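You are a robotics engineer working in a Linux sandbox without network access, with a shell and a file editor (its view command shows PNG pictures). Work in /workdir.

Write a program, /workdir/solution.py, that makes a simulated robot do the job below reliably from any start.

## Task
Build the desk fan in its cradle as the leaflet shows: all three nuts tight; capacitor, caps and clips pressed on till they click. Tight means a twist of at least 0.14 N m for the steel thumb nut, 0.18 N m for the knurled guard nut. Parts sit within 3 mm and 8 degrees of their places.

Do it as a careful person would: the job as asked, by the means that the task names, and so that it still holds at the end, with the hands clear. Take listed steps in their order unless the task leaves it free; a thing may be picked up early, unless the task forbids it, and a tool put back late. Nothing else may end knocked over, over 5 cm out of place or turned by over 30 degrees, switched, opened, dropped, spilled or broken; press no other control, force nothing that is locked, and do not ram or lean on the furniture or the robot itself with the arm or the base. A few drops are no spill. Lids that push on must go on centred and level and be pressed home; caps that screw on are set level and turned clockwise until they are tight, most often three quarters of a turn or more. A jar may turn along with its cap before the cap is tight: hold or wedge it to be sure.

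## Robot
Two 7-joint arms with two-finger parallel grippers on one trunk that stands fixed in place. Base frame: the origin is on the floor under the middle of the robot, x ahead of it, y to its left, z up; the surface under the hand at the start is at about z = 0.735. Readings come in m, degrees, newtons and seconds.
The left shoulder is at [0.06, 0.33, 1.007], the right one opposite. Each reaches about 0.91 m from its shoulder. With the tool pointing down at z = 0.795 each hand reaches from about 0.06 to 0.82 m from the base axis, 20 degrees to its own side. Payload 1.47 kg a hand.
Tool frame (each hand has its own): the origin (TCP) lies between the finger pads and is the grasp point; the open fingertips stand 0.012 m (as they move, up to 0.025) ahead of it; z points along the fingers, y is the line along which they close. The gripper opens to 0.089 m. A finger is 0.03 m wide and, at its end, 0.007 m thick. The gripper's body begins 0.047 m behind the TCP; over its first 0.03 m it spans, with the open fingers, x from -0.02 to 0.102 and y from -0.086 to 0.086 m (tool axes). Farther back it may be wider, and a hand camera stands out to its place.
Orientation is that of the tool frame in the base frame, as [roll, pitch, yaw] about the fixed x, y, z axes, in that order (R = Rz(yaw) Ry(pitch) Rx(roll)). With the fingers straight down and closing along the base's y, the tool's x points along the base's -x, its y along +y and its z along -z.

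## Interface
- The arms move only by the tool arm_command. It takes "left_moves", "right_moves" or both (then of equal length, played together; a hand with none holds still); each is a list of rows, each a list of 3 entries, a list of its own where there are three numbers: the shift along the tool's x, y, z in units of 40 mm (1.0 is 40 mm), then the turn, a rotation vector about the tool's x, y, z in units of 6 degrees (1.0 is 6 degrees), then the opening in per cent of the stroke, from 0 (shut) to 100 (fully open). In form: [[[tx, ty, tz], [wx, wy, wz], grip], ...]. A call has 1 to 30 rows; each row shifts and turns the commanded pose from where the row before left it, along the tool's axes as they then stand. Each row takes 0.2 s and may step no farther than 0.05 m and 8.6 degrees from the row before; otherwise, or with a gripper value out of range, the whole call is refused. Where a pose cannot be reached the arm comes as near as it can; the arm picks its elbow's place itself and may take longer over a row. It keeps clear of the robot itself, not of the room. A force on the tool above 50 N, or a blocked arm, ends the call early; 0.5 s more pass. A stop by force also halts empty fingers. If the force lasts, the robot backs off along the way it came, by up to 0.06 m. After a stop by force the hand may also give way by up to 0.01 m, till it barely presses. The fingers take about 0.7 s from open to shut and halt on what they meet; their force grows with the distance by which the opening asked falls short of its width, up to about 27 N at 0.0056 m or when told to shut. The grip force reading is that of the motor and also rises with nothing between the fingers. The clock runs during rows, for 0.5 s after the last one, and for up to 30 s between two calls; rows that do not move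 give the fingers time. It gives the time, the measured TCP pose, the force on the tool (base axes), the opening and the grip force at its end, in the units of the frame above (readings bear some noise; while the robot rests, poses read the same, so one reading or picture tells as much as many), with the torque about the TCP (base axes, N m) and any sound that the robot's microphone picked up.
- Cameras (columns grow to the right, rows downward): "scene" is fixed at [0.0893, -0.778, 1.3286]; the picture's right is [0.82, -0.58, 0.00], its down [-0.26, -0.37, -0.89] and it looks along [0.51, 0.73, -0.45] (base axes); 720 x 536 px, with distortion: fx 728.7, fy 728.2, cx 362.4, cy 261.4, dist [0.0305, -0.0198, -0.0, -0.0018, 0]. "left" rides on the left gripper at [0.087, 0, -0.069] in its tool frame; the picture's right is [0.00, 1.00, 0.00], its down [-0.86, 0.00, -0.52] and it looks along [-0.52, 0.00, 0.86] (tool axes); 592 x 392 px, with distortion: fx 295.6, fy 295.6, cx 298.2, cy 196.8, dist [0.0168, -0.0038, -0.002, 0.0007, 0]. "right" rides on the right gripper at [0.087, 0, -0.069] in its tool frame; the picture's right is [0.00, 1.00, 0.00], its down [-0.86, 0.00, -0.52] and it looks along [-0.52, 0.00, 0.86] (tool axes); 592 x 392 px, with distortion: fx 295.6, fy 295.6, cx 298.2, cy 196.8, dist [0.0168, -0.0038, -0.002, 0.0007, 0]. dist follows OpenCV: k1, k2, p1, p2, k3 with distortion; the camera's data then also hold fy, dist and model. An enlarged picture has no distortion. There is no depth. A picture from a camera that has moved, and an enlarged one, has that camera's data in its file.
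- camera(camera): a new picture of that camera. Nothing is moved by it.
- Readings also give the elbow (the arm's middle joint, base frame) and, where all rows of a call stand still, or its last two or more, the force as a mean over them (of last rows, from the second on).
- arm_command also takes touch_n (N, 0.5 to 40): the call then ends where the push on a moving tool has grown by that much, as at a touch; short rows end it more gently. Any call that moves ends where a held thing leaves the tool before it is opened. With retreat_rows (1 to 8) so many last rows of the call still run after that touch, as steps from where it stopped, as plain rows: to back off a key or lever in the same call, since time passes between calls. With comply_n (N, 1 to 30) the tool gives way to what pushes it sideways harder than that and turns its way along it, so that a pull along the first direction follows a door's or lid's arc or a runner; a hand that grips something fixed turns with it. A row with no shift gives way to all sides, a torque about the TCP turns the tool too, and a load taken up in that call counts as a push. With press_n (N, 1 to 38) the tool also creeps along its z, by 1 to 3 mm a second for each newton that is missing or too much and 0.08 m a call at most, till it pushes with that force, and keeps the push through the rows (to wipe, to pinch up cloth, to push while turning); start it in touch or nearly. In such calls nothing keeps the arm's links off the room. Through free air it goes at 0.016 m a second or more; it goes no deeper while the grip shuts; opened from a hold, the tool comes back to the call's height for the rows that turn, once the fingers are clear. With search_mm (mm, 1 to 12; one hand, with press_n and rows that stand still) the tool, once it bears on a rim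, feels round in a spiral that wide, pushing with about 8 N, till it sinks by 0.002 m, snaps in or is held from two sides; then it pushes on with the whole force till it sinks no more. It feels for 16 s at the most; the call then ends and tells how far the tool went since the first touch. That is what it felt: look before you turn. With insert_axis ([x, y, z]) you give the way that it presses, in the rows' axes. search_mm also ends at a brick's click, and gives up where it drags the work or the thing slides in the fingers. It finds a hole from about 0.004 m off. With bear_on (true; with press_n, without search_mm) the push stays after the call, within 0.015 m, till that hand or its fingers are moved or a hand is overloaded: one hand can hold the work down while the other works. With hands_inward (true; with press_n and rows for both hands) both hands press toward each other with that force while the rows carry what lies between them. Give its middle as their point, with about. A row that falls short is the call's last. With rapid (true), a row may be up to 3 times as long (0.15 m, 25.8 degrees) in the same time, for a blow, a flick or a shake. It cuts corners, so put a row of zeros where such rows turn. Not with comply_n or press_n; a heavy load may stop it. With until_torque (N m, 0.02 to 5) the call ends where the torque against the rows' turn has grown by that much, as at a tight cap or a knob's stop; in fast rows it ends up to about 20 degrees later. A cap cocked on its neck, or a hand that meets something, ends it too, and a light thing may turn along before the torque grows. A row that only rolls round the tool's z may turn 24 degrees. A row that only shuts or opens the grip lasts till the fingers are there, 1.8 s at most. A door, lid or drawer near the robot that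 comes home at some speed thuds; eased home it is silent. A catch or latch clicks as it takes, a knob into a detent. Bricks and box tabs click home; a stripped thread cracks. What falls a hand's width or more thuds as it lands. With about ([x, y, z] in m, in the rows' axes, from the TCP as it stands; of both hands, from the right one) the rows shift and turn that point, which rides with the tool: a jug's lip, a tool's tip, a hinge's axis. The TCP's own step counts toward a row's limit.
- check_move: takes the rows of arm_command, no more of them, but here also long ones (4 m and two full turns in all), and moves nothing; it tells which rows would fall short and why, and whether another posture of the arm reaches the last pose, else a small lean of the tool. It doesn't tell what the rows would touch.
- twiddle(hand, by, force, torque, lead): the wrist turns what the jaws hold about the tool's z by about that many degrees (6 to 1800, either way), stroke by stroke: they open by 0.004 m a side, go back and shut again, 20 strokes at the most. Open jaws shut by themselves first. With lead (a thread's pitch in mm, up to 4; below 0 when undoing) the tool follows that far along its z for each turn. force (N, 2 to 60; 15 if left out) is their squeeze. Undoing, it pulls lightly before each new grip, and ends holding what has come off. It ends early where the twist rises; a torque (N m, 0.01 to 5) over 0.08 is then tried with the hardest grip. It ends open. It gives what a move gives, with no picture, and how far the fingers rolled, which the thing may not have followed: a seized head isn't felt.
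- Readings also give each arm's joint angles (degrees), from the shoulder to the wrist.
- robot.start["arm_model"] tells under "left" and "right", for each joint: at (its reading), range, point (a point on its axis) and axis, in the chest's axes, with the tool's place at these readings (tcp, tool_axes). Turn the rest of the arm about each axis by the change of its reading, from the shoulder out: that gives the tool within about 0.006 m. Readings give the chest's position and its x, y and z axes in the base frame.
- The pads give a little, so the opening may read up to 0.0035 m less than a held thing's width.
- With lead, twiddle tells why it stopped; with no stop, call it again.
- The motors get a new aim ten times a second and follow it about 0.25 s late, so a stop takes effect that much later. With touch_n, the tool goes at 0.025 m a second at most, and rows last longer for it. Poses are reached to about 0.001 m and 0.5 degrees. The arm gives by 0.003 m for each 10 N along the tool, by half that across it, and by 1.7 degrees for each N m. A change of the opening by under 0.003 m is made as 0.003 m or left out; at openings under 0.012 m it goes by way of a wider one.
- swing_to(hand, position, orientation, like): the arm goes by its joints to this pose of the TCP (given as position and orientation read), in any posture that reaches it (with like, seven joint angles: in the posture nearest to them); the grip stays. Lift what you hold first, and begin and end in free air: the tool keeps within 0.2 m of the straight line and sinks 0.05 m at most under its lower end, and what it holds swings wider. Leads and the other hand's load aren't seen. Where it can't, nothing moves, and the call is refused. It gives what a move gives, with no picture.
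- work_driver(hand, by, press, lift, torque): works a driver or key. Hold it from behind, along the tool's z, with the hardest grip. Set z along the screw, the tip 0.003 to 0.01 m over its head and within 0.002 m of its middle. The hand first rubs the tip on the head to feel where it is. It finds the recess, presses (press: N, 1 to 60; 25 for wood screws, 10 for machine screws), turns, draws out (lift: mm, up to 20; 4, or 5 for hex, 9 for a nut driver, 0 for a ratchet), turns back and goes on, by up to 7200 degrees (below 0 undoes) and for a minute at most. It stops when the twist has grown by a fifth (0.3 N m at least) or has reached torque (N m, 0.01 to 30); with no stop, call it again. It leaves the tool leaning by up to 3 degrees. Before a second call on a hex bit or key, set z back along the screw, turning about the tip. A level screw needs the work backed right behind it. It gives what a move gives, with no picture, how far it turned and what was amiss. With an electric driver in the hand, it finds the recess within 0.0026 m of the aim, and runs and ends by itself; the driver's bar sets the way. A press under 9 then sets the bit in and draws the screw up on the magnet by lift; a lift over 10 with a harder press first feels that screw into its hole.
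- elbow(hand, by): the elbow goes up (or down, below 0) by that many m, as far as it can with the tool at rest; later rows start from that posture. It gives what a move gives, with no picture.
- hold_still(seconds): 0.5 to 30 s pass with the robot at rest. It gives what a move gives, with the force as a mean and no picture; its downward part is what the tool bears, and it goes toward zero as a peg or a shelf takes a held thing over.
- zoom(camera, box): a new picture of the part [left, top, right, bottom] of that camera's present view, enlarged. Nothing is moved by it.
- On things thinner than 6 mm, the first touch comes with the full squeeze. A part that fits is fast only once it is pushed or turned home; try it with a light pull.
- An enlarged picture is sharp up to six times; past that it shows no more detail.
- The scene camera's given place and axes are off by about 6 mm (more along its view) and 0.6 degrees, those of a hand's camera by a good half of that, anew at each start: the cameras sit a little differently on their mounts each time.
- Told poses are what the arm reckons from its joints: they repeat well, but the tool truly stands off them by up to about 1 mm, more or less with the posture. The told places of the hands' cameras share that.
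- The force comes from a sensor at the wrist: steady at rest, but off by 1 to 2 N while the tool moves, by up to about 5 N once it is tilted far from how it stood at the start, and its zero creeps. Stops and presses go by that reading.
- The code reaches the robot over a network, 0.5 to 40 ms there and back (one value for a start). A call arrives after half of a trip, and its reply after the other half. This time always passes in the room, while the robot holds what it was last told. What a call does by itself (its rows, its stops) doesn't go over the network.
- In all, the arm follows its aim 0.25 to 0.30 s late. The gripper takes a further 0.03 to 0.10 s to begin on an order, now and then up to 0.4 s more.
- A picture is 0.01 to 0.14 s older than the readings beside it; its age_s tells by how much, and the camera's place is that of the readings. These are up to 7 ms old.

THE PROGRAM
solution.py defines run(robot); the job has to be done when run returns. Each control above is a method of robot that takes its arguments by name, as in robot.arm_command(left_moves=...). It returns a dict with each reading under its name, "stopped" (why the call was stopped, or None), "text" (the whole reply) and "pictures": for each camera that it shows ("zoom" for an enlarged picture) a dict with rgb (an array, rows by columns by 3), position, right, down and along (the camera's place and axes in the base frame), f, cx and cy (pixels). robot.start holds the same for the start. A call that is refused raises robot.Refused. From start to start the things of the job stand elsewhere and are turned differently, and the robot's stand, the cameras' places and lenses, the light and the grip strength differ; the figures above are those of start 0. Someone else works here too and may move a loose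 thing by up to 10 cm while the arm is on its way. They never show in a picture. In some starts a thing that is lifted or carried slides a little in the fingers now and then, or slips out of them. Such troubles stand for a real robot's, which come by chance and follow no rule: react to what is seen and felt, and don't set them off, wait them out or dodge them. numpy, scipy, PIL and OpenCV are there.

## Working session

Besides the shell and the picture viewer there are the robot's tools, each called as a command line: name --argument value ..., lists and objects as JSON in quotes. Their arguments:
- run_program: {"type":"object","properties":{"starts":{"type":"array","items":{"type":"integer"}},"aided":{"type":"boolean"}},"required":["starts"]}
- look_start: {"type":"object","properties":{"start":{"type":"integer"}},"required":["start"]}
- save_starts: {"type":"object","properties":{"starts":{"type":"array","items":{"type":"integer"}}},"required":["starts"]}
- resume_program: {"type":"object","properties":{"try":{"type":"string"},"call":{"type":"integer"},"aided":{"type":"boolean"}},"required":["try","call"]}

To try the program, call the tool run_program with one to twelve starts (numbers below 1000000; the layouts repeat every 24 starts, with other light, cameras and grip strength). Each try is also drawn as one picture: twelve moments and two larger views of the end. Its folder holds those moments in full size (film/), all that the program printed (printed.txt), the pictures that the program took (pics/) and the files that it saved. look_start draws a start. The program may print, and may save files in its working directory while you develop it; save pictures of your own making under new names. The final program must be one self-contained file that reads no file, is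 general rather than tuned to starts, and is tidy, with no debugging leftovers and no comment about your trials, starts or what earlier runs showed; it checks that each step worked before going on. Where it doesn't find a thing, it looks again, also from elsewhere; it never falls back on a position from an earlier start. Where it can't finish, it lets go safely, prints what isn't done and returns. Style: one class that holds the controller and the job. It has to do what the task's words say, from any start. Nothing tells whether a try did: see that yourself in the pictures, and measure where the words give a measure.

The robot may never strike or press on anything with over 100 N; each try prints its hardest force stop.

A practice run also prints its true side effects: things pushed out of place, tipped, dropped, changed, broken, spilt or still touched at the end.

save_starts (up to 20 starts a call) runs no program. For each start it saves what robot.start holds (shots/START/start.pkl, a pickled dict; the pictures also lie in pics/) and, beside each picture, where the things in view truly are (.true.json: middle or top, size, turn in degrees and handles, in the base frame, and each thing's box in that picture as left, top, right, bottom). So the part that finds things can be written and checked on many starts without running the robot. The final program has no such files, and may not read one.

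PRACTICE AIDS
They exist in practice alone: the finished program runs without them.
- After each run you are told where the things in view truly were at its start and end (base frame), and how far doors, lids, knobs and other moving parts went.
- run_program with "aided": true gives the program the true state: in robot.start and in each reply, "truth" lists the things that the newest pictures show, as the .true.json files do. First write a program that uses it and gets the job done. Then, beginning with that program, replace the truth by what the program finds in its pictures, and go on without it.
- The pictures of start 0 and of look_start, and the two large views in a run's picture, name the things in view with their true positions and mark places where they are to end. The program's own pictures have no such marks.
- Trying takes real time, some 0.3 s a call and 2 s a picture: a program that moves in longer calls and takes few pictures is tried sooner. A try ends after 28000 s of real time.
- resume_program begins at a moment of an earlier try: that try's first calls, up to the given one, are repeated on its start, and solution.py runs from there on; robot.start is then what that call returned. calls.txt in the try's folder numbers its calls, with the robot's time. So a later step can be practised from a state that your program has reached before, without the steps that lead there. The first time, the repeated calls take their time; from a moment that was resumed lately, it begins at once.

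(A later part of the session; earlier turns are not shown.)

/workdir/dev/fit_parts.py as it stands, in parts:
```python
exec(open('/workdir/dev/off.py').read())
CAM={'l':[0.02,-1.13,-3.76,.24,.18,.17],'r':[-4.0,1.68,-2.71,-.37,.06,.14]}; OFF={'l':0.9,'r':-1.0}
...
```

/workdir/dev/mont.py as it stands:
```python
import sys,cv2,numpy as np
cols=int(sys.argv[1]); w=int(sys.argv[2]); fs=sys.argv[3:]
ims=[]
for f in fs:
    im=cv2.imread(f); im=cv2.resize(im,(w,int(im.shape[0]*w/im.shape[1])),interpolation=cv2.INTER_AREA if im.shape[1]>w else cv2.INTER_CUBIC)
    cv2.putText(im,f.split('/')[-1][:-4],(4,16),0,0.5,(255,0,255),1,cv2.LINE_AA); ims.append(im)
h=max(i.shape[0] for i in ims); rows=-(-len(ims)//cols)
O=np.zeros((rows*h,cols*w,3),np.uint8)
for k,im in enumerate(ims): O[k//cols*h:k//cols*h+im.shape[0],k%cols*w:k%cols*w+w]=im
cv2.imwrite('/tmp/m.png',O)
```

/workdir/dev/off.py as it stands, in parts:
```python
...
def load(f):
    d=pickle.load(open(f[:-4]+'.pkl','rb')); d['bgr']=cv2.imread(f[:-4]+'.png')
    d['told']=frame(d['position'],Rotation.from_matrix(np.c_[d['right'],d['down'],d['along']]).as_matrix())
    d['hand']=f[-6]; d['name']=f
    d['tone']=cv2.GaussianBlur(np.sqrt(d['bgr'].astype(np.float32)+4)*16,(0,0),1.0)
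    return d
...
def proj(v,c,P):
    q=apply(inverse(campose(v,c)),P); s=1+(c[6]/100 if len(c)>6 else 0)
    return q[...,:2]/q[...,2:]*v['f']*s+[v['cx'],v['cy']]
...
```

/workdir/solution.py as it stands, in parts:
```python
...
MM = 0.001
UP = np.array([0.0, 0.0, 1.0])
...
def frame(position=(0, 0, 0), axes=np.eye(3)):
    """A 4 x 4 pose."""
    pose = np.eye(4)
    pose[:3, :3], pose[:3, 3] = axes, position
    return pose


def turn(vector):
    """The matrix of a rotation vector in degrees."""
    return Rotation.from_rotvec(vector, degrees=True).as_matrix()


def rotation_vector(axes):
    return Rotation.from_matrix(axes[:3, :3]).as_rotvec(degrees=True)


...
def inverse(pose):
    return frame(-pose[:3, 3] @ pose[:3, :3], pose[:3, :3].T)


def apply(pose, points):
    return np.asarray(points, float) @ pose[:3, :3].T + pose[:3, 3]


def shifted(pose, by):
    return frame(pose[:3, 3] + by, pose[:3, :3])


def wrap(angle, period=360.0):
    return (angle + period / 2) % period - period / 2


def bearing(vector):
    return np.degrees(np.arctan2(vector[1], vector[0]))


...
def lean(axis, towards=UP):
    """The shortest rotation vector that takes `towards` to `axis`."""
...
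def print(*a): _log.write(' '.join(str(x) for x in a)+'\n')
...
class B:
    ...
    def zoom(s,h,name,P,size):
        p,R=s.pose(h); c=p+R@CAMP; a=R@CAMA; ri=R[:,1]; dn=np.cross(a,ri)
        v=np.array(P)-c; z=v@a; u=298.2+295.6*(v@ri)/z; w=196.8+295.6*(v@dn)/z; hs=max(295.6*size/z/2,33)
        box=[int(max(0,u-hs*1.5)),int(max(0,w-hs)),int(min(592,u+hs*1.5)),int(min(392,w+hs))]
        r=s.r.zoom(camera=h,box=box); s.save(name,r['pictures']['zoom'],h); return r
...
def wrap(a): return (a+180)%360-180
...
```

```bash
cd /workdir; d=$(ls -d runs/* | tail -1); grep -v '^move\|^go' $d/log.txt | cut -c1-250; python3 - $d <<'E'
import sys
d=sys.argv[1]
exec(open('/workdir/dev/off.py').read())
out=[]
for n,az in [('side',0),('front25',90),('front70',90)]:
    v=load(f'{d}/{n}.png'); 
    a,b=np.meshgrid(np.arange(-130,130,0.4),np.arange(-200,40,0.4))
    P=np.stack([0.40+a/1000,0*a-0.08,0.95-b/1000],-1); uv=proj(v,np.zeros(6),P).astype(np.float32)
    im=cv2.remap(v['bgr'],uv[...,0],uv[...,1],cv2.INTER_CUBIC); im=(255*(im/255.)**0.6).astype(np.uint8)
    for k in range(-120,130,20): x=int((k+130)/.4); im[:,x]=im[:,x]//2+[0,0,127]; cv2.putText(im,str(k),(x-12,595),0,.35,(0,255,255))
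    for k in range(-200,40,20): y=int((k+200)/.4); im[y]=im[y]//2+[0,0,127]; cv2.putText(im,str(k),(0,y),0,.35,(0,255,255))
    out.append(im)
cv2.imwrite('/tmp/m.png',np.hstack(out))
E
```

```text
swing left [ -17.  -33.    0.  133.    0.   80. -107.] [-17.3, -32.7, 0.4, 132.9, 0.2, 79.7, -107.1] [-0.2 -0.1  0.5] [0.  0.  0.2] dt 2.6 None chest axes: [[1.0, 0.0, 0.0], [0.0, 1.0, 0.0], [0.0, 0.0, 1.0]]
swing right [ -17.  -33.    0.  133.    0.   80. -107.] [-16.8, -32.6, 0.1, 133.0, 0.2, 79.6, -106.9] [ 0.4  0.6 -0.1] [-0.1  0.1 -0.1] dt 2.4 None chest axes: [[1.0, 0.0, 0.0], [0.0, 1.0, 0.0], [0.0, 0.0, 1.0]]
swing right [ 36.  -8.   0. 129.  -0.  59.  36.] [32.7, -8.1, 3.5, 128.7, 0.4, 59.2, 35.9] [ 0.7 -0.6  0.5] [ 0.   0.3 -0.1] dt 4.4 None chest axes: [[1.0, 0.0, 0.0], [0.0, 1.0, 0.0], [0.0, 0.0, 1.0]]
swing left [-13. -19.   0. 133.  53.  86.  63.] [-14.0, -18.7, 1.3, 133.3, 53.6, 86.0, 62.7] [-0.2  0.1  0.5] [-0.  0. -0.] dt 4.0 None chest axes: [[1.0, 0.0, 0.0001], [0.0, 1.0, 0.0001], [-0.0001, -0.0001, 1.0]]
swing left [ -17.  -33.    0.  133.    0.   80. -107.] [-16.5, -32.7, -0.2, 133.1, 0.0, 79.5, -106.4] [-0.2 -0.1 -0.2] [ 0.1 -0.  -0.3] dt 4.1 None chest axes: [[1.0, 0.0, 0.0], [0.0, 1.0, 0.0], [0.0, 0.0, 1.0]]
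swing right [ -3.   3.   0. 143.  -0.  34.  87.] [8.9, 3.2, -11.6, 142.6, 1.0, 34.2, 86.5] [0.9 0.3 0. ] [0.  0.1 0. ] dt 2.6 None chest axes: [[1.0, 0.0, 0.0], [0.0, 1.0, 0.0], [0.0, 0.0, 1.0]]
TOUCH 0 [0.4605, -0.35, 0.7603] sharp corner 0.7602
swing right [  3.   4.   0. 142. -25.  38. 113.] [11.3, 4.2, -8.5, 141.5, -23.8, 37.7, 112.2] [0.4 0.6 0.4] [-0.2 -0.   0. ] dt 1.2 None chest axes: [[1.0, 0.0, 0.0], [0.0, 1.0, 0.0], [0.0, 0.0, 1.0]]
TOUCH -15 [0.4601, -0.3491, 0.7633] sharp corner 0.7632236164990224
swing right [ 10.   8.   0. 138. -42.  48. 132.] [15.0, 8.1, -5.2, 138.0, -40.6, 47.4, 131.3] [ 0.2  0.7 -0.2] [-0.1 -0.1 -0.1] dt 1.2 None chest axes: [[1.0, 0.0001, 0.0], [-0.0001, 1.0, 0.0], [0.0, 0.0, 1.0]]
TOUCH -30 [0.4604, -0.3487, 0.7643] sharp corner 0.7643238401753678
swing right [ 17.  15.   0. 133. -51.  61. 144.] [15.7, 14.6, 1.5, 133.2, -50.8, 61.0, 144.4] [-0.2 -0.4 -0.4] [-0.1 -0.2 -0.1] dt 1.9 None chest axes: [[1.0, 0.0, 0.0], [0.0, 1.0, 0.0], [0.0, 0.0, 1.0]]
TOUCH -45 [0.4597, -0.3503, 0.7636] sharp corner 0.7634256926036992
swing right [ 23.  22.   0. 128. -55.  73. 152.] [23.6, 22.2, -0.8, 128.4, -54.7, 72.2, 151.8] [0. 0. 0.] [-0.  -0.1  0.3] dt 1.1 None chest axes: [[1.0, 0.0, -0.0001], [0.0, 1.0, 0.0], [0.0001, 0.0, 1.0]]
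TOUCH -58 [0.4602, -0.3504, 0.7614] sharp corner 0.7610746869010231
swing right [ -9.   5.   0. 140.  24.  40.  62.] [-5.5, 4.9, -2.9, 140.2, 23.9, 39.7, 62.2] [0.4 0.1 0.4] [-0.   0.1 -0.1] dt 2.4 None chest axes: [[1.0, -0.0001, 0.0], [0.0001, 1.0, 0.0], [0.0, 0.0, 1.0]]
TOUCH 15 [0.4605, -0.3501, 0.7634] sharp corner 0.7632236164990224
swing right [-16.   9.   0. 136.  38.  51.  45.] [-15.4, 9.6, -0.2, 135.4, 38.2, 50.8, 45.7] [1.  0.1 0.1] [-0.2  0.1  0.1] dt 1.4 None chest axes: [[1.0, 0.0, 0.0], [0.0, 1.0, -0.0001], [0.0, 0.0001, 1.0]]
TOUCH 30 [0.461, -0.3504, 0.7642] sharp corner 0.7643238401753678
```

View /tmp/m.png

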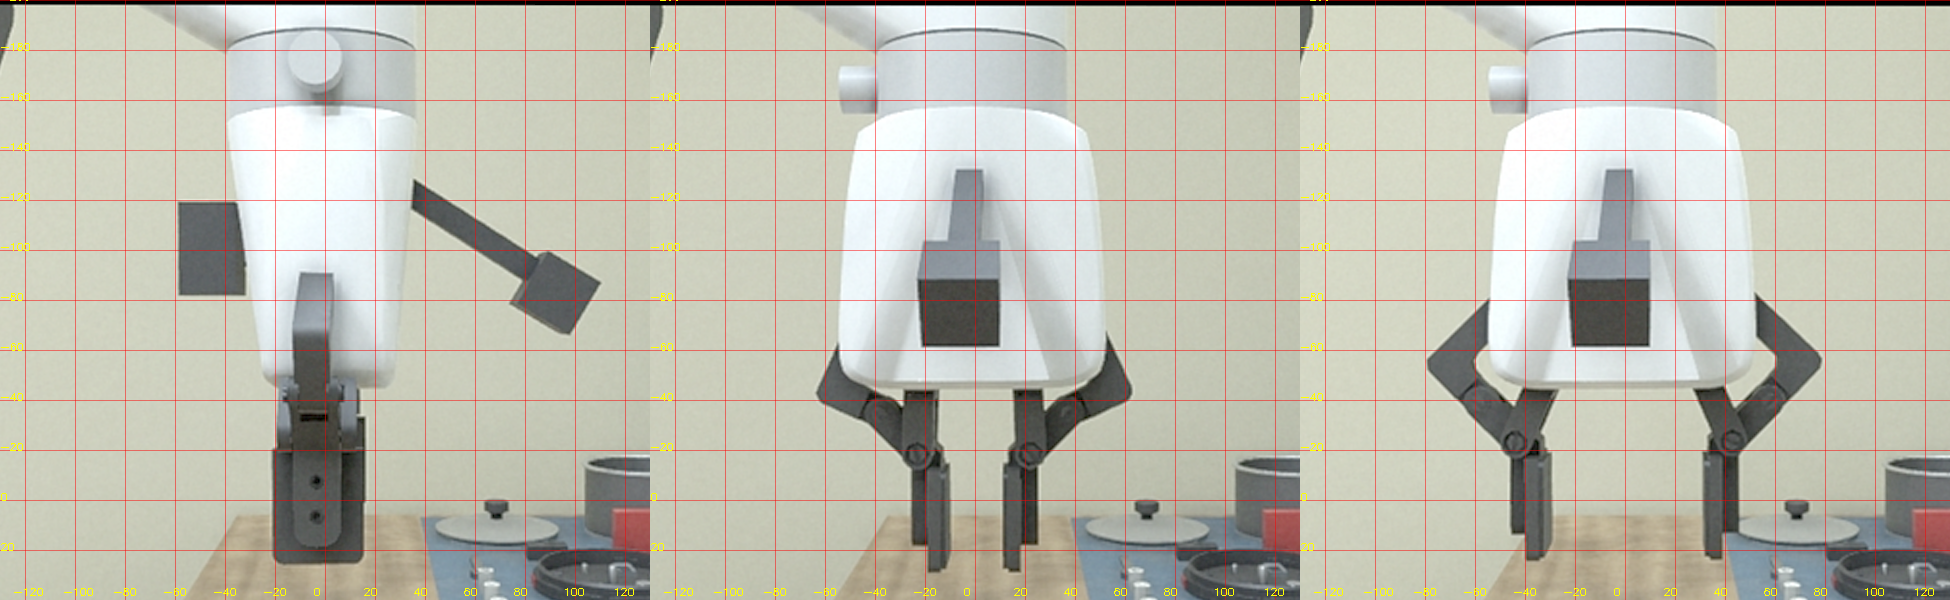

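```bash
cd /workdir; cat > src/c_hand.py <<'E'
# ---------------------------------------------------------------- arm and hand

STROKE = 0.0887
WRIST_BACK, WRIST_SIDE, ARM_LENGTH = 0.247, 0.076, 0.642
PAD = 15 * MM


def tip_reach(width):
    """How far the fingertips stand ahead of the TCP at an opening."""
    return np.interp(width / MM, [0, 11, 22, 31, 40, 51, 62, 75, 89],
                     [24.6, 25.1, 25.1, 24.8, 24.1, 22.8, 20.7, 17.2, 12.3]) * MM


def hand_boxes(width):
    """The hand as boxes (low corner, high corner) in the tool frame; the two pads come first."""
    half, tip = width / MM / 2, tip_reach(width) / MM
    finger = [(15, half, half + 7, tip - 40, tip), (9, half + 7, half + 13, tip - 45, tip - 8),
              (15, half, half + 19, -47, tip - 37), (8, half, half + 34, -60, tip - 47),
              (8, half, half + 51, -85, tip - 59)]
    boxes = [(-x, min(s * y0, s * y1), z0, x, max(s * y0, s * y1), z1)
             for x, y0, y1, z0, z1 in finger for s in (-1, 1)]
    boxes += [(-27, -53, -90, 27, 53, -45), (-40, -53, -300, 40, 53, -90), (-57, -16, -121, -27, 16, -81),
              (74, -16, -101, 104, 16, -65), (90, -16, -101, 113, 16, -76), (27, -7, -130, 90, 7, -85)]
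    return np.array(boxes) * MM


def finger_shape(width):
    """The fingers as a shape that hides things from the hand's camera."""
    return dict(tubes=[], boxes=hand_boxes(width)[:10] + np.array([-1, -0.4, -1, 1, 0.4, 0.6]) * MM)


def box_distance(boxes, points):
    """Signed distance of every point (rows) from every box (columns)."""
    out = np.maximum(boxes[:, :3] - points[:, None], points[:, None] - boxes[:, 3:])
    return np.linalg.norm(np.maximum(out, 0), axis=2) + np.minimum(out.max(2), 0)


def box_corners(boxes):
    return np.array([[box[x], box[y], box[z]] for box in boxes for x in (0, 3) for y in (1, 4) for z in (2, 5)])


def tool_axes(azimuth, tilt=0.0):
    """Fingers down with the camera towards the azimuth; a tilt above zero lowers the camera."""
    return turn(azimuth * UP) @ np.diag([1.0, -1.0, -1.0]) @ turn([0, -tilt, 0])


def attitude(tool):
    """A tool's lean from straight down and its azimuth with that lean taken out."""
    swing = lean(tool[:3, 2], -UP)
    return swing, bearing(turn(-swing) @ tool[:3, 0])


def wrist_line(shoulder, tool):
    return tool[:3, 3] - WRIST_BACK * tool[:3, 2] - shoulder


def stretch(shoulder, tool):
    """How long upper arm and forearm have to be together for a tool pose."""
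    line = wrist_line(shoulder, tool)
    along = line @ tool[:3, 2]
    return np.hypot(along, np.linalg.norm(line - along * tool[:3, 2]) - WRIST_SIDE)


def wrist_turn(shoulder, tool):
    """About how far the last joint stands from the middle of its range."""
    return wrap(attitude(tool)[1] - bearing(wrist_line(shoulder, tool)))


def chain(model, angles):
    """Tool pose, joint points and joint axes in the chest frame."""
    pose, points, axes = np.eye(4), [], []
    for point, axis, angle in zip(np.array(model["point"]), np.array(model["axis"]), angles - model["at"]):
        points.append(apply(pose, point))
        axes.append(pose[:3, :3] @ axis)
        spin = cv2.Rodrigues(np.radians(angle) * axis / np.linalg.norm(axis))[0]
        pose = pose @ frame(point - spin @ point, spin)
    return pose @ frame(model["tcp"], np.transpose(model["tool_axes"])), np.array(points), np.array(axes)


def solve_arm(model, goal):
    """Joint angles with the elbow up for a tool pose in the chest frame, or None."""
    shoulder, sense = np.array(model["point"][0]), np.sign(model["axis"][0][2])
    angles = np.array([sense * bearing(wrist_line(shoulder, goal)), 20, 0, 105, 0, 55,
                       -sense * wrist_turn(shoulder, goal)])
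    free = [0, 1, 3, 4, 5, 6]
    for _ in range(50):
        pose, points, axes = chain(model, angles)
        error = np.r_[goal[:3, 3] - pose[:3, 3], 0.3 * np.radians(rotation_vector(goal @ inverse(pose)))]
        if np.linalg.norm(error) < 0.5 * MM:
            low, high = np.transpose(model["range"])
            return angles if np.all((angles > low + 8) & (angles < high - 8)) else None
        jacobian = np.c_[np.cross(axes, pose[:3, 3] - points), 0.3 * axes].T[:, free]
        step = np.degrees(jacobian.T @ np.linalg.solve(jacobian @ jacobian.T + 1e-4 * np.eye(6), error))
        angles[free] += step * min(1, 15 / np.abs(step).max())
    return None


E
cat > src/f_control.py <<'E'
HANDS = ("left", "right")
TABLE = 0.735
CAMERA_PLACE = np.array([0.087, 0.0, -0.069])
CAMERA_SIGHT = np.array([-0.516, 0.0, 0.8566])


class FanBuilder:
    """The controller of both arms, what it knows of the bench, and the job."""

    def __init__(self, robot):
        self.robot, self.reading = robot, robot.start
        self.models = robot.start["arm_model"]
        self.chest = frame(robot.start["chest position"], np.transpose(robot.start["chest axes"]))
        self.shoulder = {hand: apply(self.chest, self.models[hand]["point"][0]) for hand in HANDS}
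        self.aim = {hand: self.tool(hand) for hand in HANDS}
        self.opening = dict.fromkeys(HANDS, STROKE)
        self.lens = {hand: robot.start["pictures"][hand] for hand in HANDS}
        self.mount = {hand: np.eye(4) for hand in HANDS}
        self.table = TABLE

    # ------------------------------------------------------------ moving

    def tool(self, hand):
        axes = Rotation.from_euler("xyz", self.reading[hand + "_orientation"], degrees=True).as_matrix()
        return frame(self.reading[hand + "_position"], axes)

    def width(self, hand):
        return self.reading[hand + "_width"]

    def force(self, hand):
        return np.array(self.reading.get(hand + "_mean force", self.reading[hand + "_contact_force"]))

    def posture(self, hand, tool):
        if stretch(self.shoulder[hand], tool) > ARM_LENGTH:
            return None
        return solve_arm(self.models[hand], inverse(self.chest) @ tool)

    def rows(self, hand, poses):
        steps = [inverse(a) @ b for a, b in zip([self.aim[hand]] + poses, poses)]
        grip = float(np.clip(100 * self.opening[hand] / STROKE, 0, 100))
        return [[(step[:3, 3] / 0.04).tolist(), (rotation_vector(step) / 6).tolist(), grip] for step in steps]

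    def play(self, hand, poses, **options):
        """Moves through the poses, a row each; returns why it stopped early, or None."""
        while poses:
            batch, poses = poses[:30], poses[30:]
            self.reading = self.robot.arm_command(**{hand + "_moves": self.rows(hand, batch)}, **options)
            before, here, stopped = self.aim[hand], self.tool(hand), self.reading["stopped"]
            self.aim[hand] = batch[-1]
            if stopped or "press_n" in options:
                way = batch[-1][:3, 3] - before[:3, 3] + 1e-6 * before[:3, 2]
                self.aim[hand] = shifted(before, way * (way @ (here - before)[:3, 3]) / (way @ way))
            miss = inverse(self.aim[hand]) @ here
            if np.linalg.norm(miss[:3, 3]) > 5 * MM or np.linalg.norm(rotation_vector(miss)) > 3:
                self.aim[hand] = here
            if stopped:
                return stopped
        return None

    def line(self, hand, start, goal, step=0.04, angle=7.0):
        """Poses along a straight line on which the last joint stays within its range."""
        shoulder = self.shoulder[hand]
        (swing0, azimuth0), (swing1, _) = attitude(start), attitude(goal)
        spin = (wrist_turn(shoulder, goal) - wrist_turn(shoulder, start)
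                + wrap(bearing(wrist_line(shoulder, goal)) - bearing(wrist_line(shoulder, start))))
        if abs(wrap(spin)) < 12:
            spin = wrap(spin)
        way = goal[:3, 3] - start[:3, 3]
        count = int(max(np.linalg.norm(way) / step, (abs(spin) + np.linalg.norm(swing1 - swing0)) / angle)) + 1
        return [frame(start[:3, 3] + t * way, turn(swing0 + t * (swing1 - swing0)) @ tool_axes(azimuth0 + t * spin))
                for t in np.arange(1, count + 1) / count]

    def move(self, hand, goal, step=0.04, rest=0, **options):
        return self.play(hand, self.line(hand, self.aim[hand], goal, step) + [goal] * rest, **options)

    def set_opening(self, hand, opening):
        self.opening[hand] = min(opening, STROKE)
        self.play(hand, [self.aim[hand]])

    def swing(self, hand, goal):
        """Goes by the joints into the elbow-up posture for a pose; tells whether it could."""
        angles = self.posture(hand, goal)
        if angles is None:
            return False
        try:
            self.reading = self.robot.swing_to(
                hand=hand, position=goal[:3, 3].tolist(), like=angles.tolist(),
                orientation=Rotation.from_matrix(goal[:3, :3]).as_euler("xyz", degrees=True).tolist())
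        except self.robot.Refused:
            return False
        arrived = np.linalg.norm((self.tool(hand) - goal)[:3, 3]) < 5 * MM and not self.reading["stopped"]
        self.aim[hand] = goal if arrived else self.tool(hand)
        return arrived

E
cat > dev/t_survey.py <<'E'
import pickle
def run(robot):
    b=FanBuilder(robot); out=[]
    def park(h):
        s=1 if h=='left' else -1
        b.swing(h,frame([0.33,s*0.40,1.06],tool_axes(0)))
    for h in HANDS: park(h)
    for h in HANDS:
        s=1 if h=='left' else -1
        for x,y in [(0.36,0.24),(0.56,0.3),(0.74,0.27)]+([(0.52,0.0)] if s>0 else [(0.72,-0.02)]):
            R=tool_axes(0,-20); T=frame(np.array([x,s*y,1.135])-R@CAMERA_PLACE,R)
            if not b.swing(h,T): print('no',x,y); continue
            for box in ([30,0,330,250],[262,0,562,250]):
                p=robot.zoom(camera=h,box=box)['pictures']['zoom']; p['hand']=h; p['tool']=b.tool(h); out.append(p)
        park(h)
    pickle.dump(out,open('survey.pkl','wb'))
E
cat src/{a_head,b_shape,c_hand,f_control}.py dev/t_survey.py > solution.py
```

```text
(no output)
```

run_program --starts '[4,5,7,8,10,11,16,23]'

```text
start 4: the program ran to its end; ended at 27 s after 28 calls; force stops 0; side effects: none; picture: runs/008_start4/film.png
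truly, at the start (base frame, m): bronze bush middle [0.707, 0.074, 0.741], turned 17.0 degrees; oil wick ring middle [0.577, 0.195, 0.739], turned 40.0 degrees; motor stator middle [0.525, -0.122, 0.753], turned 0.0 degrees; motor rotor middle [0.72, -0.032, 0.795], turned -87.0 degrees; thrust collar middle [0.507, -0.22, 0.74], turned 24.0 degrees; spacer sleeve middle [0.627, 0.132, 0.741], turned 86.0 degrees; spacer sleeve middle [0.557, -0.247, 0.741], turned -157.0 degrees; motor end bell middle [0.361, -0.085, 0.754], turned -114.0 degrees; rear fan guard middle [0.708, 0.304, 0.757], turned -91.0 degrees; fan propeller middle [0.31, 0.182, 0.744], turned 51.0 degrees; front fan guard middle [0.7, -0.229, 0.754], turned 0.0 degrees; steel thumb nut middle [0.486, 0.005, 0.741], turned -118.0 degrees; steel thumb nut middle [0.701, -0.083, 0.741], turned 33.0 degrees; motor capacitor middle [0.493, 0.212, 0.743], turned -87.0 degrees; knurled guard nut middle [0.463, 0.065, 0.74], turned 132.0 degrees; spinner cap middle [0.524, 0.138, 0.742], turned 33.0 degrees
truly, at the end (base frame, m): bronze bush middle [0.707, 0.074, 0.741], turned 17.0 degrees; oil wick ring middle [0.577, 0.195, 0.739], turned 40.0 degrees; motor stator middle [0.525, -0.122, 0.753], turned 0.0 degrees; motor rotor middle [0.72, -0.032, 0.795], turned -87.0 degrees; thrust collar middle [0.507, -0.22, 0.74], turned 24.0 degrees; spacer sleeve middle [0.627, 0.132, 0.741], turned 86.0 degrees; spacer sleeve middle [0.557, -0.247, 0.741], turned -157.0 degrees; motor end bell middle [0.361, -0.085, 0.754], turned -114.0 degrees; rear fan guard middle [0.708, 0.304, 0.757], turned -91.0 degrees; fan propeller middle [0.31, 0.182, 0.744], turned 51.0 degrees; front fan guard middle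 [0.7, -0.229, 0.754], turned 0.0 degrees; steel thumb nut middle [0.486, 0.005, 0.741], turned -118.0 degrees; steel thumb nut middle [0.701, -0.083, 0.741], turned 33.0 degrees; motor capacitor middle [0.493, 0.212, 0.743], turned -87.0 degrees; knurled guard nut middle [0.463, 0.065, 0.74], turned 132.0 degrees; spinner cap middle [0.524, 0.138, 0.742], turned 33.0 degrees

start 5: the program ran to its end; ended at 26 s after 28 calls; force stops 0; side effects: none; picture: runs/008_start5/film.png
truly, at the start (base frame, m): bronze bush middle [0.513, -0.08, 0.741], turned 13.0 degrees; oil wick ring middle [0.667, -0.082, 0.739], turned -119.0 degrees; motor stator middle [0.502, -0.27, 0.753], turned -177.0 degrees; motor rotor middle [0.732, -0.091, 0.752], turned 93.0 degrees; thrust collar middle [0.685, -0.204, 0.74], turned -53.0 degrees; spacer sleeve middle [0.481, 0.024, 0.741], turned -22.0 degrees; spacer sleeve middle [0.406, -0.446, 0.741], turned -45.0 degrees; motor end bell middle [0.298, -0.244, 0.754], turned -165.0 degrees; rear fan guard middle [0.683, 0.213, 0.757], turned -93.0 degrees; fan propeller middle [0.4, 0.236, 0.744], turned -85.0 degrees; front fan guard middle [0.695, -0.326, 0.754], turned 2.0 degrees; steel thumb nut middle [0.523, -0.166, 0.741], turned -11.0 degrees; steel thumb nut middle [0.383, -0.097, 0.741], turned -164.0 degrees; motor capacitor middle [0.503, 0.125, 0.743], turned 11.0 degrees; knurled guard nut middle [0.315, 0.011, 0.74], turned 48.0 degrees; spinner cap middle [0.66, 0.023, 0.742], turned 78.0 degrees
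truly, at the end (base frame, m): bronze bush middle [0.513, -0.08, 0.741], turned 13.0 degrees; oil wick ring middle [0.667, -0.082, 0.739], turned -119.0 degrees; motor stator middle [0.502, -0.27, 0.753], turned -177.0 degrees; motor rotor middle [0.732, -0.091, 0.752], turned 93.0 degrees; thrust collar middle [0.685, -0.204, 0.74], turned -53.0 degrees; spacer sleeve middle [0.481, 0.024, 0.741], turned -22.0 degrees; spacer sleeve middle [0.406, -0.446, 0.741], turned -45.0 degrees; motor end bell middle [0.298, -0.244, 0.754], turned -165.0 degrees; rear fan guard middle [0.683, 0.213, 0.757], turned -93.0 degrees; fan propeller middle [0.4, 0.236, 0.744], turned -85.0 degrees; front fan guard middle [0.695, -0.326, 0.754], turned 2.0 degrees; steel thumb nut middle [0.523, -0.166, 0.741], turned -11.0 degrees; steel thumb nut middle [0.383, -0.097, 0.741], turned -164.0 degrees; motor capacitor middle [0.503, 0.125, 0.743], turned 11.0 degrees; knurled guard nut middle [0.315, 0.011, 0.74], turned 48.0 degrees; spinner cap middle [0.66, 0.023, 0.742], turned 78.0 degrees

start 7: the program ran to its end; ended at 26 s after 28 calls; force stops 0; side effects: none; picture: runs/008_start7/film.png
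truly, at the start (base frame, m): bronze bush middle [0.61, 0.063, 0.741], turned -86.0 degrees; oil wick ring middle [0.76, -0.145, 0.739], turned 29.0 degrees; motor stator middle [0.578, -0.276, 0.753], turned -76.0 degrees; motor rotor middle [0.601, -0.392, 0.795], turned 36.0 degrees; thrust collar middle [0.536, 0.178, 0.74], turned -138.0 degrees; spacer sleeve middle [0.758, -0.076, 0.741], turned -39.0 degrees; spacer sleeve middle [0.398, -0.274, 0.741], turned -87.0 degrees; motor end bell middle [0.513, -0.488, 0.754], turned -150.0 degrees; rear fan guard middle [0.849, 0.258, 0.757], turned 169.0 degrees; fan propeller middle [0.377, 0.124, 0.744], turned -156.0 degrees; front fan guard middle [0.75, -0.379, 0.754], turned 0.0 degrees; steel thumb nut middle [0.439, -0.318, 0.741], turned -73.0 degrees; steel thumb nut middle [0.714, -0.24, 0.741], turned -143.0 degrees; motor capacitor middle [0.654, 0.095, 0.743], turned 43.0 degrees; knurled guard nut middle [0.387, -0.007, 0.74], turned 17.0 degrees; spinner cap middle [0.584, 0.115, 0.742], turned -138.0 degrees
truly, at the end (base frame, m): bronze bush middle [0.61, 0.063, 0.741], turned -86.0 degrees; oil wick ring middle [0.76, -0.145, 0.739], turned 29.0 degrees; motor stator middle [0.578, -0.276, 0.753], turned -76.0 degrees; motor rotor middle [0.601, -0.392, 0.795], turned 36.0 degrees; thrust collar middle [0.536, 0.178, 0.74], turned -138.0 degrees; spacer sleeve middle [0.758, -0.076, 0.741], turned -39.0 degrees; spacer sleeve middle [0.398, -0.274, 0.741], turned -87.0 degrees; motor end bell middle [0.513, -0.488, 0.754], turned -150.0 degrees; rear fan guard middle [0.849, 0.258, 0.757], turned 169.0 degrees; fan propeller middle [0.377, 0.124, 0.744], turned -156.0 degrees; front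 fan guard middle [0.75, -0.379, 0.754], turned 0.0 degrees; steel thumb nut middle [0.439, -0.318, 0.741], turned -73.0 degrees; steel thumb nut middle [0.714, -0.24, 0.741], turned -143.0 degrees; motor capacitor middle [0.654, 0.095, 0.743], turned 43.0 degrees; knurled guard nut middle [0.387, -0.007, 0.74], turned 17.0 degrees; spinner cap middle [0.584, 0.115, 0.742], turned -138.0 degrees

start 8: the program ran to its end; ended at 28 s after 28 calls; force stops 0; side effects: none; picture: runs/008_start8/film.png
truly, at the start (base frame, m): bronze bush middle [0.734, -0.103, 0.741], turned -2.0 degrees; oil wick ring middle [0.759, 0.026, 0.739], turned 91.0 degrees; motor stator middle [0.466, -0.136, 0.753], turned 102.0 degrees; motor rotor middle [0.836, -0.024, 0.795], turned 15.0 degrees; thrust collar middle [0.375, -0.105, 0.74], turned -126.0 degrees; spacer sleeve middle [0.615, 0.059, 0.741], turned -59.0 degrees; spacer sleeve middle [0.787, -0.019, 0.741], turned 42.0 degrees; motor end bell middle [0.652, -0.218, 0.754], turned 4.0 degrees; rear fan guard middle [0.735, 0.321, 0.757], turned 82.0 degrees; fan propeller middle [0.496, 0.306, 0.744], turned 118.0 degrees; front fan guard middle [0.851, -0.249, 0.754], turned 9.0 degrees; steel thumb nut middle [0.542, -0.181, 0.741], turned -111.0 degrees; steel thumb nut middle [0.526, -0.282, 0.741], turned -81.0 degrees; motor capacitor middle [0.546, 0.048, 0.743], turned -162.0 degrees; knurled guard nut middle [0.639, 0.139, 0.74], turned -118.0 degrees; spinner cap middle [0.531, 0.128, 0.742], turned 24.0 degrees
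truly, at the end (base frame, m): bronze bush middle [0.734, -0.103, 0.741], turned -2.0 degrees; oil wick ring middle [0.759, 0.026, 0.739], turned 91.0 degrees; motor stator middle [0.466, -0.136, 0.753], turned 102.0 degrees; motor rotor middle [0.836, -0.024, 0.795], turned 15.0 degrees; thrust collar middle [0.375, -0.105, 0.74], turned -126.0 degrees; spacer sleeve middle [0.615, 0.059, 0.741], turned -59.0 degrees; spacer sleeve middle [0.787, -0.019, 0.741], turned 42.0 degrees; motor end bell middle [0.652, -0.218, 0.754], turned 4.0 degrees; rear fan guard middle [0.735, 0.321, 0.757], turned 82.0 degrees; fan propeller middle [0.496, 0.306, 0.744], turned 118.0 degrees; front fan guard middle [0.851, -0.249, 0.754], turned 9.0 degrees; steel thumb nut middle [0.542, -0.181, 0.741], turned -111.0 degrees; steel thumb nut middle [0.526, -0.282, 0.741], turned -81.0 degrees; motor capacitor middle [0.546, 0.048, 0.743], turned -162.0 degrees; knurled guard nut middle [0.639, 0.139, 0.74], turned -118.0 degrees; spinner cap middle [0.531, 0.128, 0.742], turned 24.0 degrees

start 10: the program ran to its end; ended at 24 s after 28 calls; force stops 0; side effects: none; picture: runs/008_start10/film.png
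truly, at the start (base frame, m): bronze bush middle [0.429, -0.201, 0.741], turned 100.0 degrees; oil wick ring middle [0.546, -0.046, 0.739], turned -104.0 degrees; motor stator middle [0.575, -0.172, 0.753], turned 0.0 degrees; motor rotor middle [0.488, 0.033, 0.752], turned 89.0 degrees; thrust collar middle [0.473, -0.024, 0.74], turned 172.0 degrees; spacer sleeve middle [0.405, 0.113, 0.741], turned -98.0 degrees; spacer sleeve middle [0.609, -0.115, 0.741], turned 28.0 degrees; motor end bell middle [0.589, -0.281, 0.754], turned 2.0 degrees; rear fan guard middle [0.714, 0.245, 0.757], turned -89.0 degrees; fan propeller middle [0.547, 0.29, 0.744], turned 90.0 degrees; front fan guard middle [0.778, -0.302, 0.754], turned 5.0 degrees; steel thumb nut middle [0.558, -0.411, 0.741], turned 74.0 degrees; steel thumb nut middle [0.415, -0.243, 0.741], turned 134.0 degrees; motor capacitor middle [0.594, 0.098, 0.743], turned 41.0 degrees; knurled guard nut middle [0.709, 0.013, 0.74], turned -33.0 degrees; spinner cap middle [0.795, 0.035, 0.742], turned 63.0 degrees
truly, at the end (base frame, m): bronze bush middle [0.429, -0.201, 0.741], turned 100.0 degrees; oil wick ring middle [0.546, -0.046, 0.739], turned -104.0 degrees; motor stator middle [0.575, -0.172, 0.753], turned 0.0 degrees; motor rotor middle [0.488, 0.033, 0.752], turned 89.0 degrees; thrust collar middle [0.473, -0.024, 0.74], turned 172.0 degrees; spacer sleeve middle [0.405, 0.113, 0.741], turned -98.0 degrees; spacer sleeve middle [0.609, -0.115, 0.741], turned 28.0 degrees; motor end bell middle [0.589, -0.281, 0.754], turned 2.0 degrees; rear fan guard middle [0.714, 0.245, 0.757], turned -89.0 degrees; fan propeller middle [0.547, 0.29, 0.744], turned 90.0 degrees; front fan guard middle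 [0.778, -0.302, 0.754], turned 5.0 degrees; steel thumb nut middle [0.558, -0.411, 0.741], turned 74.0 degrees; steel thumb nut middle [0.415, -0.243, 0.741], turned 134.0 degrees; motor capacitor middle [0.594, 0.098, 0.743], turned 41.0 degrees; knurled guard nut middle [0.709, 0.013, 0.74], turned -33.0 degrees; spinner cap middle [0.795, 0.035, 0.742], turned 63.0 degrees

start 11: the program ran to its end; ended at 27 s after 28 calls; force stops 0; side effects: none; picture: runs/008_start11/film.png
truly, at the start (base frame, m): bronze bush middle [0.496, -0.291, 0.741], turned 4.0 degrees; oil wick ring middle [0.587, -0.219, 0.739], turned -166.0 degrees; motor stator middle [0.481, -0.374, 0.753], turned -148.0 degrees; motor rotor middle [0.639, -0.214, 0.752], turned -178.0 degrees; thrust collar middle [0.485, -0.167, 0.74], turned 90.0 degrees; spacer sleeve middle [0.655, -0.244, 0.741], turned 110.0 degrees; spacer sleeve middle [0.444, -0.207, 0.741], turned 167.0 degrees; motor end bell middle [0.423, 0.011, 0.754], turned -127.0 degrees; rear fan guard middle [0.751, 0.283, 0.757], turned 12.0 degrees; fan propeller middle [0.51, 0.233, 0.744], turned -161.0 degrees; front fan guard middle [0.673, -0.359, 0.754], turned -2.0 degrees; steel thumb nut middle [0.519, -0.234, 0.741], turned 72.0 degrees; steel thumb nut middle [0.448, -0.086, 0.741], turned 96.0 degrees; motor capacitor middle [0.351, -0.215, 0.743], turned -126.0 degrees; knurled guard nut middle [0.631, 0.033, 0.74], turned -161.0 degrees; spinner cap middle [0.684, -0.042, 0.742], turned 128.0 degrees
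truly, at the end (base frame, m): bronze bush middle [0.496, -0.291, 0.741], turned 4.0 degrees; oil wick ring middle [0.587, -0.219, 0.739], turned -166.0 degrees; motor stator middle [0.481, -0.374, 0.753], turned -148.0 degrees; motor rotor middle [0.639, -0.214, 0.752], turned -178.0 degrees; thrust collar middle [0.485, -0.167, 0.74], turned 90.0 degrees; spacer sleeve middle [0.655, -0.244, 0.741], turned 110.0 degrees; spacer sleeve middle [0.444, -0.207, 0.741], turned 167.0 degrees; motor end bell middle [0.423, 0.011, 0.754], turned -127.0 degrees; rear fan guard middle [0.751, 0.283, 0.757], turned 12.0 degrees; fan propeller middle [0.51, 0.233, 0.744], turned -161.0 degrees; front fan guard middle [0.673, -0.359, 0.754], turned -2.0 degrees; steel thumb nut middle [0.519, -0.234, 0.741], turned 72.0 degrees; steel thumb nut middle [0.448, -0.086, 0.741], turned 96.0 degrees; motor capacitor middle [0.351, -0.215, 0.743], turned -126.0 degrees; knurled guard nut middle [0.631, 0.033, 0.74], turned -161.0 degrees; spinner cap middle [0.684, -0.042, 0.742], turned 128.0 degrees

start 16: the program ran to its end; ended at 29 s after 28 calls; force stops 0; side effects: none; picture: runs/008_start16/film.png
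truly, at the start (base frame, m): bronze bush middle [0.429, 0.033, 0.741], turned -164.0 degrees; oil wick ring middle [0.473, 0.167, 0.739], turned -84.0 degrees; motor stator middle [0.516, -0.243, 0.753], turned 94.0 degrees; motor rotor middle [0.565, -0.135, 0.795], turned 178.0 degrees; thrust collar middle [0.531, 0.09, 0.74], turned 79.0 degrees; spacer sleeve middle [0.584, 0.263, 0.741], turned 136.0 degrees; spacer sleeve middle [0.462, 0.007, 0.741], turned -45.0 degrees; motor end bell middle [0.628, -0.015, 0.754], turned 149.0 degrees; rear fan guard middle [0.773, 0.47, 0.757], turned 95.0 degrees; fan propeller middle [0.569, 0.377, 0.744], turned -59.0 degrees; front fan guard middle [0.771, -0.211, 0.754], turned -3.0 degrees; steel thumb nut middle [0.519, -0.087, 0.741], turned 97.0 degrees; steel thumb nut middle [0.534, -0.012, 0.741], turned 178.0 degrees; motor capacitor middle [0.781, 0.3, 0.743], turned 160.0 degrees; knurled guard nut middle [0.745, 0.044, 0.74], turned 10.0 degrees; spinner cap middle [0.497, 0.257, 0.742], turned -82.0 degrees
truly, at the end (base frame, m): bronze bush middle [0.429, 0.033, 0.741], turned -164.0 degrees; oil wick ring middle [0.473, 0.167, 0.739], turned -84.0 degrees; motor stator middle [0.516, -0.243, 0.753], turned 94.0 degrees; motor rotor middle [0.565, -0.135, 0.795], turned 178.0 degrees; thrust collar middle [0.531, 0.09, 0.74], turned 79.0 degrees; spacer sleeve middle [0.584, 0.263, 0.741], turned 136.0 degrees; spacer sleeve middle [0.462, 0.007, 0.741], turned -45.0 degrees; motor end bell middle [0.628, -0.015, 0.754], turned 149.0 degrees; rear fan guard middle [0.773, 0.47, 0.757], turned 95.0 degrees; fan propeller middle [0.569, 0.377, 0.744], turned -59.0 degrees; front fan guard middle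 [0.771, -0.211, 0.754], turned -3.0 degrees; steel thumb nut middle [0.519, -0.087, 0.741], turned 97.0 degrees; steel thumb nut middle [0.534, -0.012, 0.741], turned 178.0 degrees; motor capacitor middle [0.781, 0.3, 0.743], turned 160.0 degrees; knurled guard nut middle [0.745, 0.044, 0.74], turned 10.0 degrees; spinner cap middle [0.497, 0.257, 0.742], turned -82.0 degrees

start 23: the program ran to its end; ended at 27 s after 28 calls; force stops 0; side effects: none; picture: runs/008_start23/film.png
truly, at the start (base frame, m): bronze bush middle [0.505, -0.01, 0.741], turned -156.0 degrees; oil wick ring middle [0.748, -0.078, 0.739], turned -119.0 degrees; motor stator middle [0.509, -0.237, 0.753], turned 34.0 degrees; motor rotor middle [0.714, -0.196, 0.795], turned -46.0 degrees; thrust collar middle [0.662, -0.152, 0.74], turned 174.0 degrees; spacer sleeve middle [0.516, 0.026, 0.741], turned -174.0 degrees; spacer sleeve middle [0.648, -0.081, 0.741], turned 157.0 degrees; motor end bell middle [0.322, -0.385, 0.754], turned 154.0 degrees; rear fan guard middle [0.71, 0.198, 0.757], turned -90.0 degrees; fan propeller middle [0.416, 0.235, 0.744], turned 168.0 degrees; front fan guard middle [0.726, -0.349, 0.754], turned -1.0 degrees; steel thumb nut middle [0.471, -0.071, 0.741], turned -42.0 degrees; steel thumb nut middle [0.343, -0.122, 0.741], turned 101.0 degrees; motor capacitor middle [0.553, 0.163, 0.743], turned 98.0 degrees; knurled guard nut middle [0.676, -0.027, 0.74], turned 135.0 degrees; spinner cap middle [0.614, -0.138, 0.742], turned -171.0 degrees
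truly, at the end (base frame, m): bronze bush middle [0.505, -0.01, 0.741], turned -156.0 degrees; oil wick ring middle [0.748, -0.078, 0.739], turned -119.0 degrees; motor stator middle [0.509, -0.237, 0.753], turned 34.0 degrees; motor rotor middle [0.714, -0.196, 0.795], turned -46.0 degrees; thrust collar middle [0.662, -0.152, 0.74], turned 174.0 degrees; spacer sleeve middle [0.516, 0.026, 0.741], turned -174.0 degrees; spacer sleeve middle [0.648, -0.081, 0.741], turned 157.0 degrees; motor end bell middle [0.322, -0.385, 0.754], turned 154.0 degrees; rear fan guard middle [0.71, 0.198, 0.757], turned -90.0 degrees; fan propeller middle [0.416, 0.235, 0.744], turned 168.0 degrees; front fan guard middle [0.726, -0.349, 0.754], turned -1.0 degrees; steel thumb nut middle [0.471, -0.071, 0.741], turned -42.0 degrees; steel thumb nut middle [0.343, -0.122, 0.741], turned 101.0 degrees; motor capacitor middle [0.553, 0.163, 0.743], turned 98.0 degrees; knurled guard nut middle [0.676, -0.027, 0.74], turned 135.0 degrees; spinner cap middle [0.614, -0.138, 0.742], turned -171.0 degrees
```

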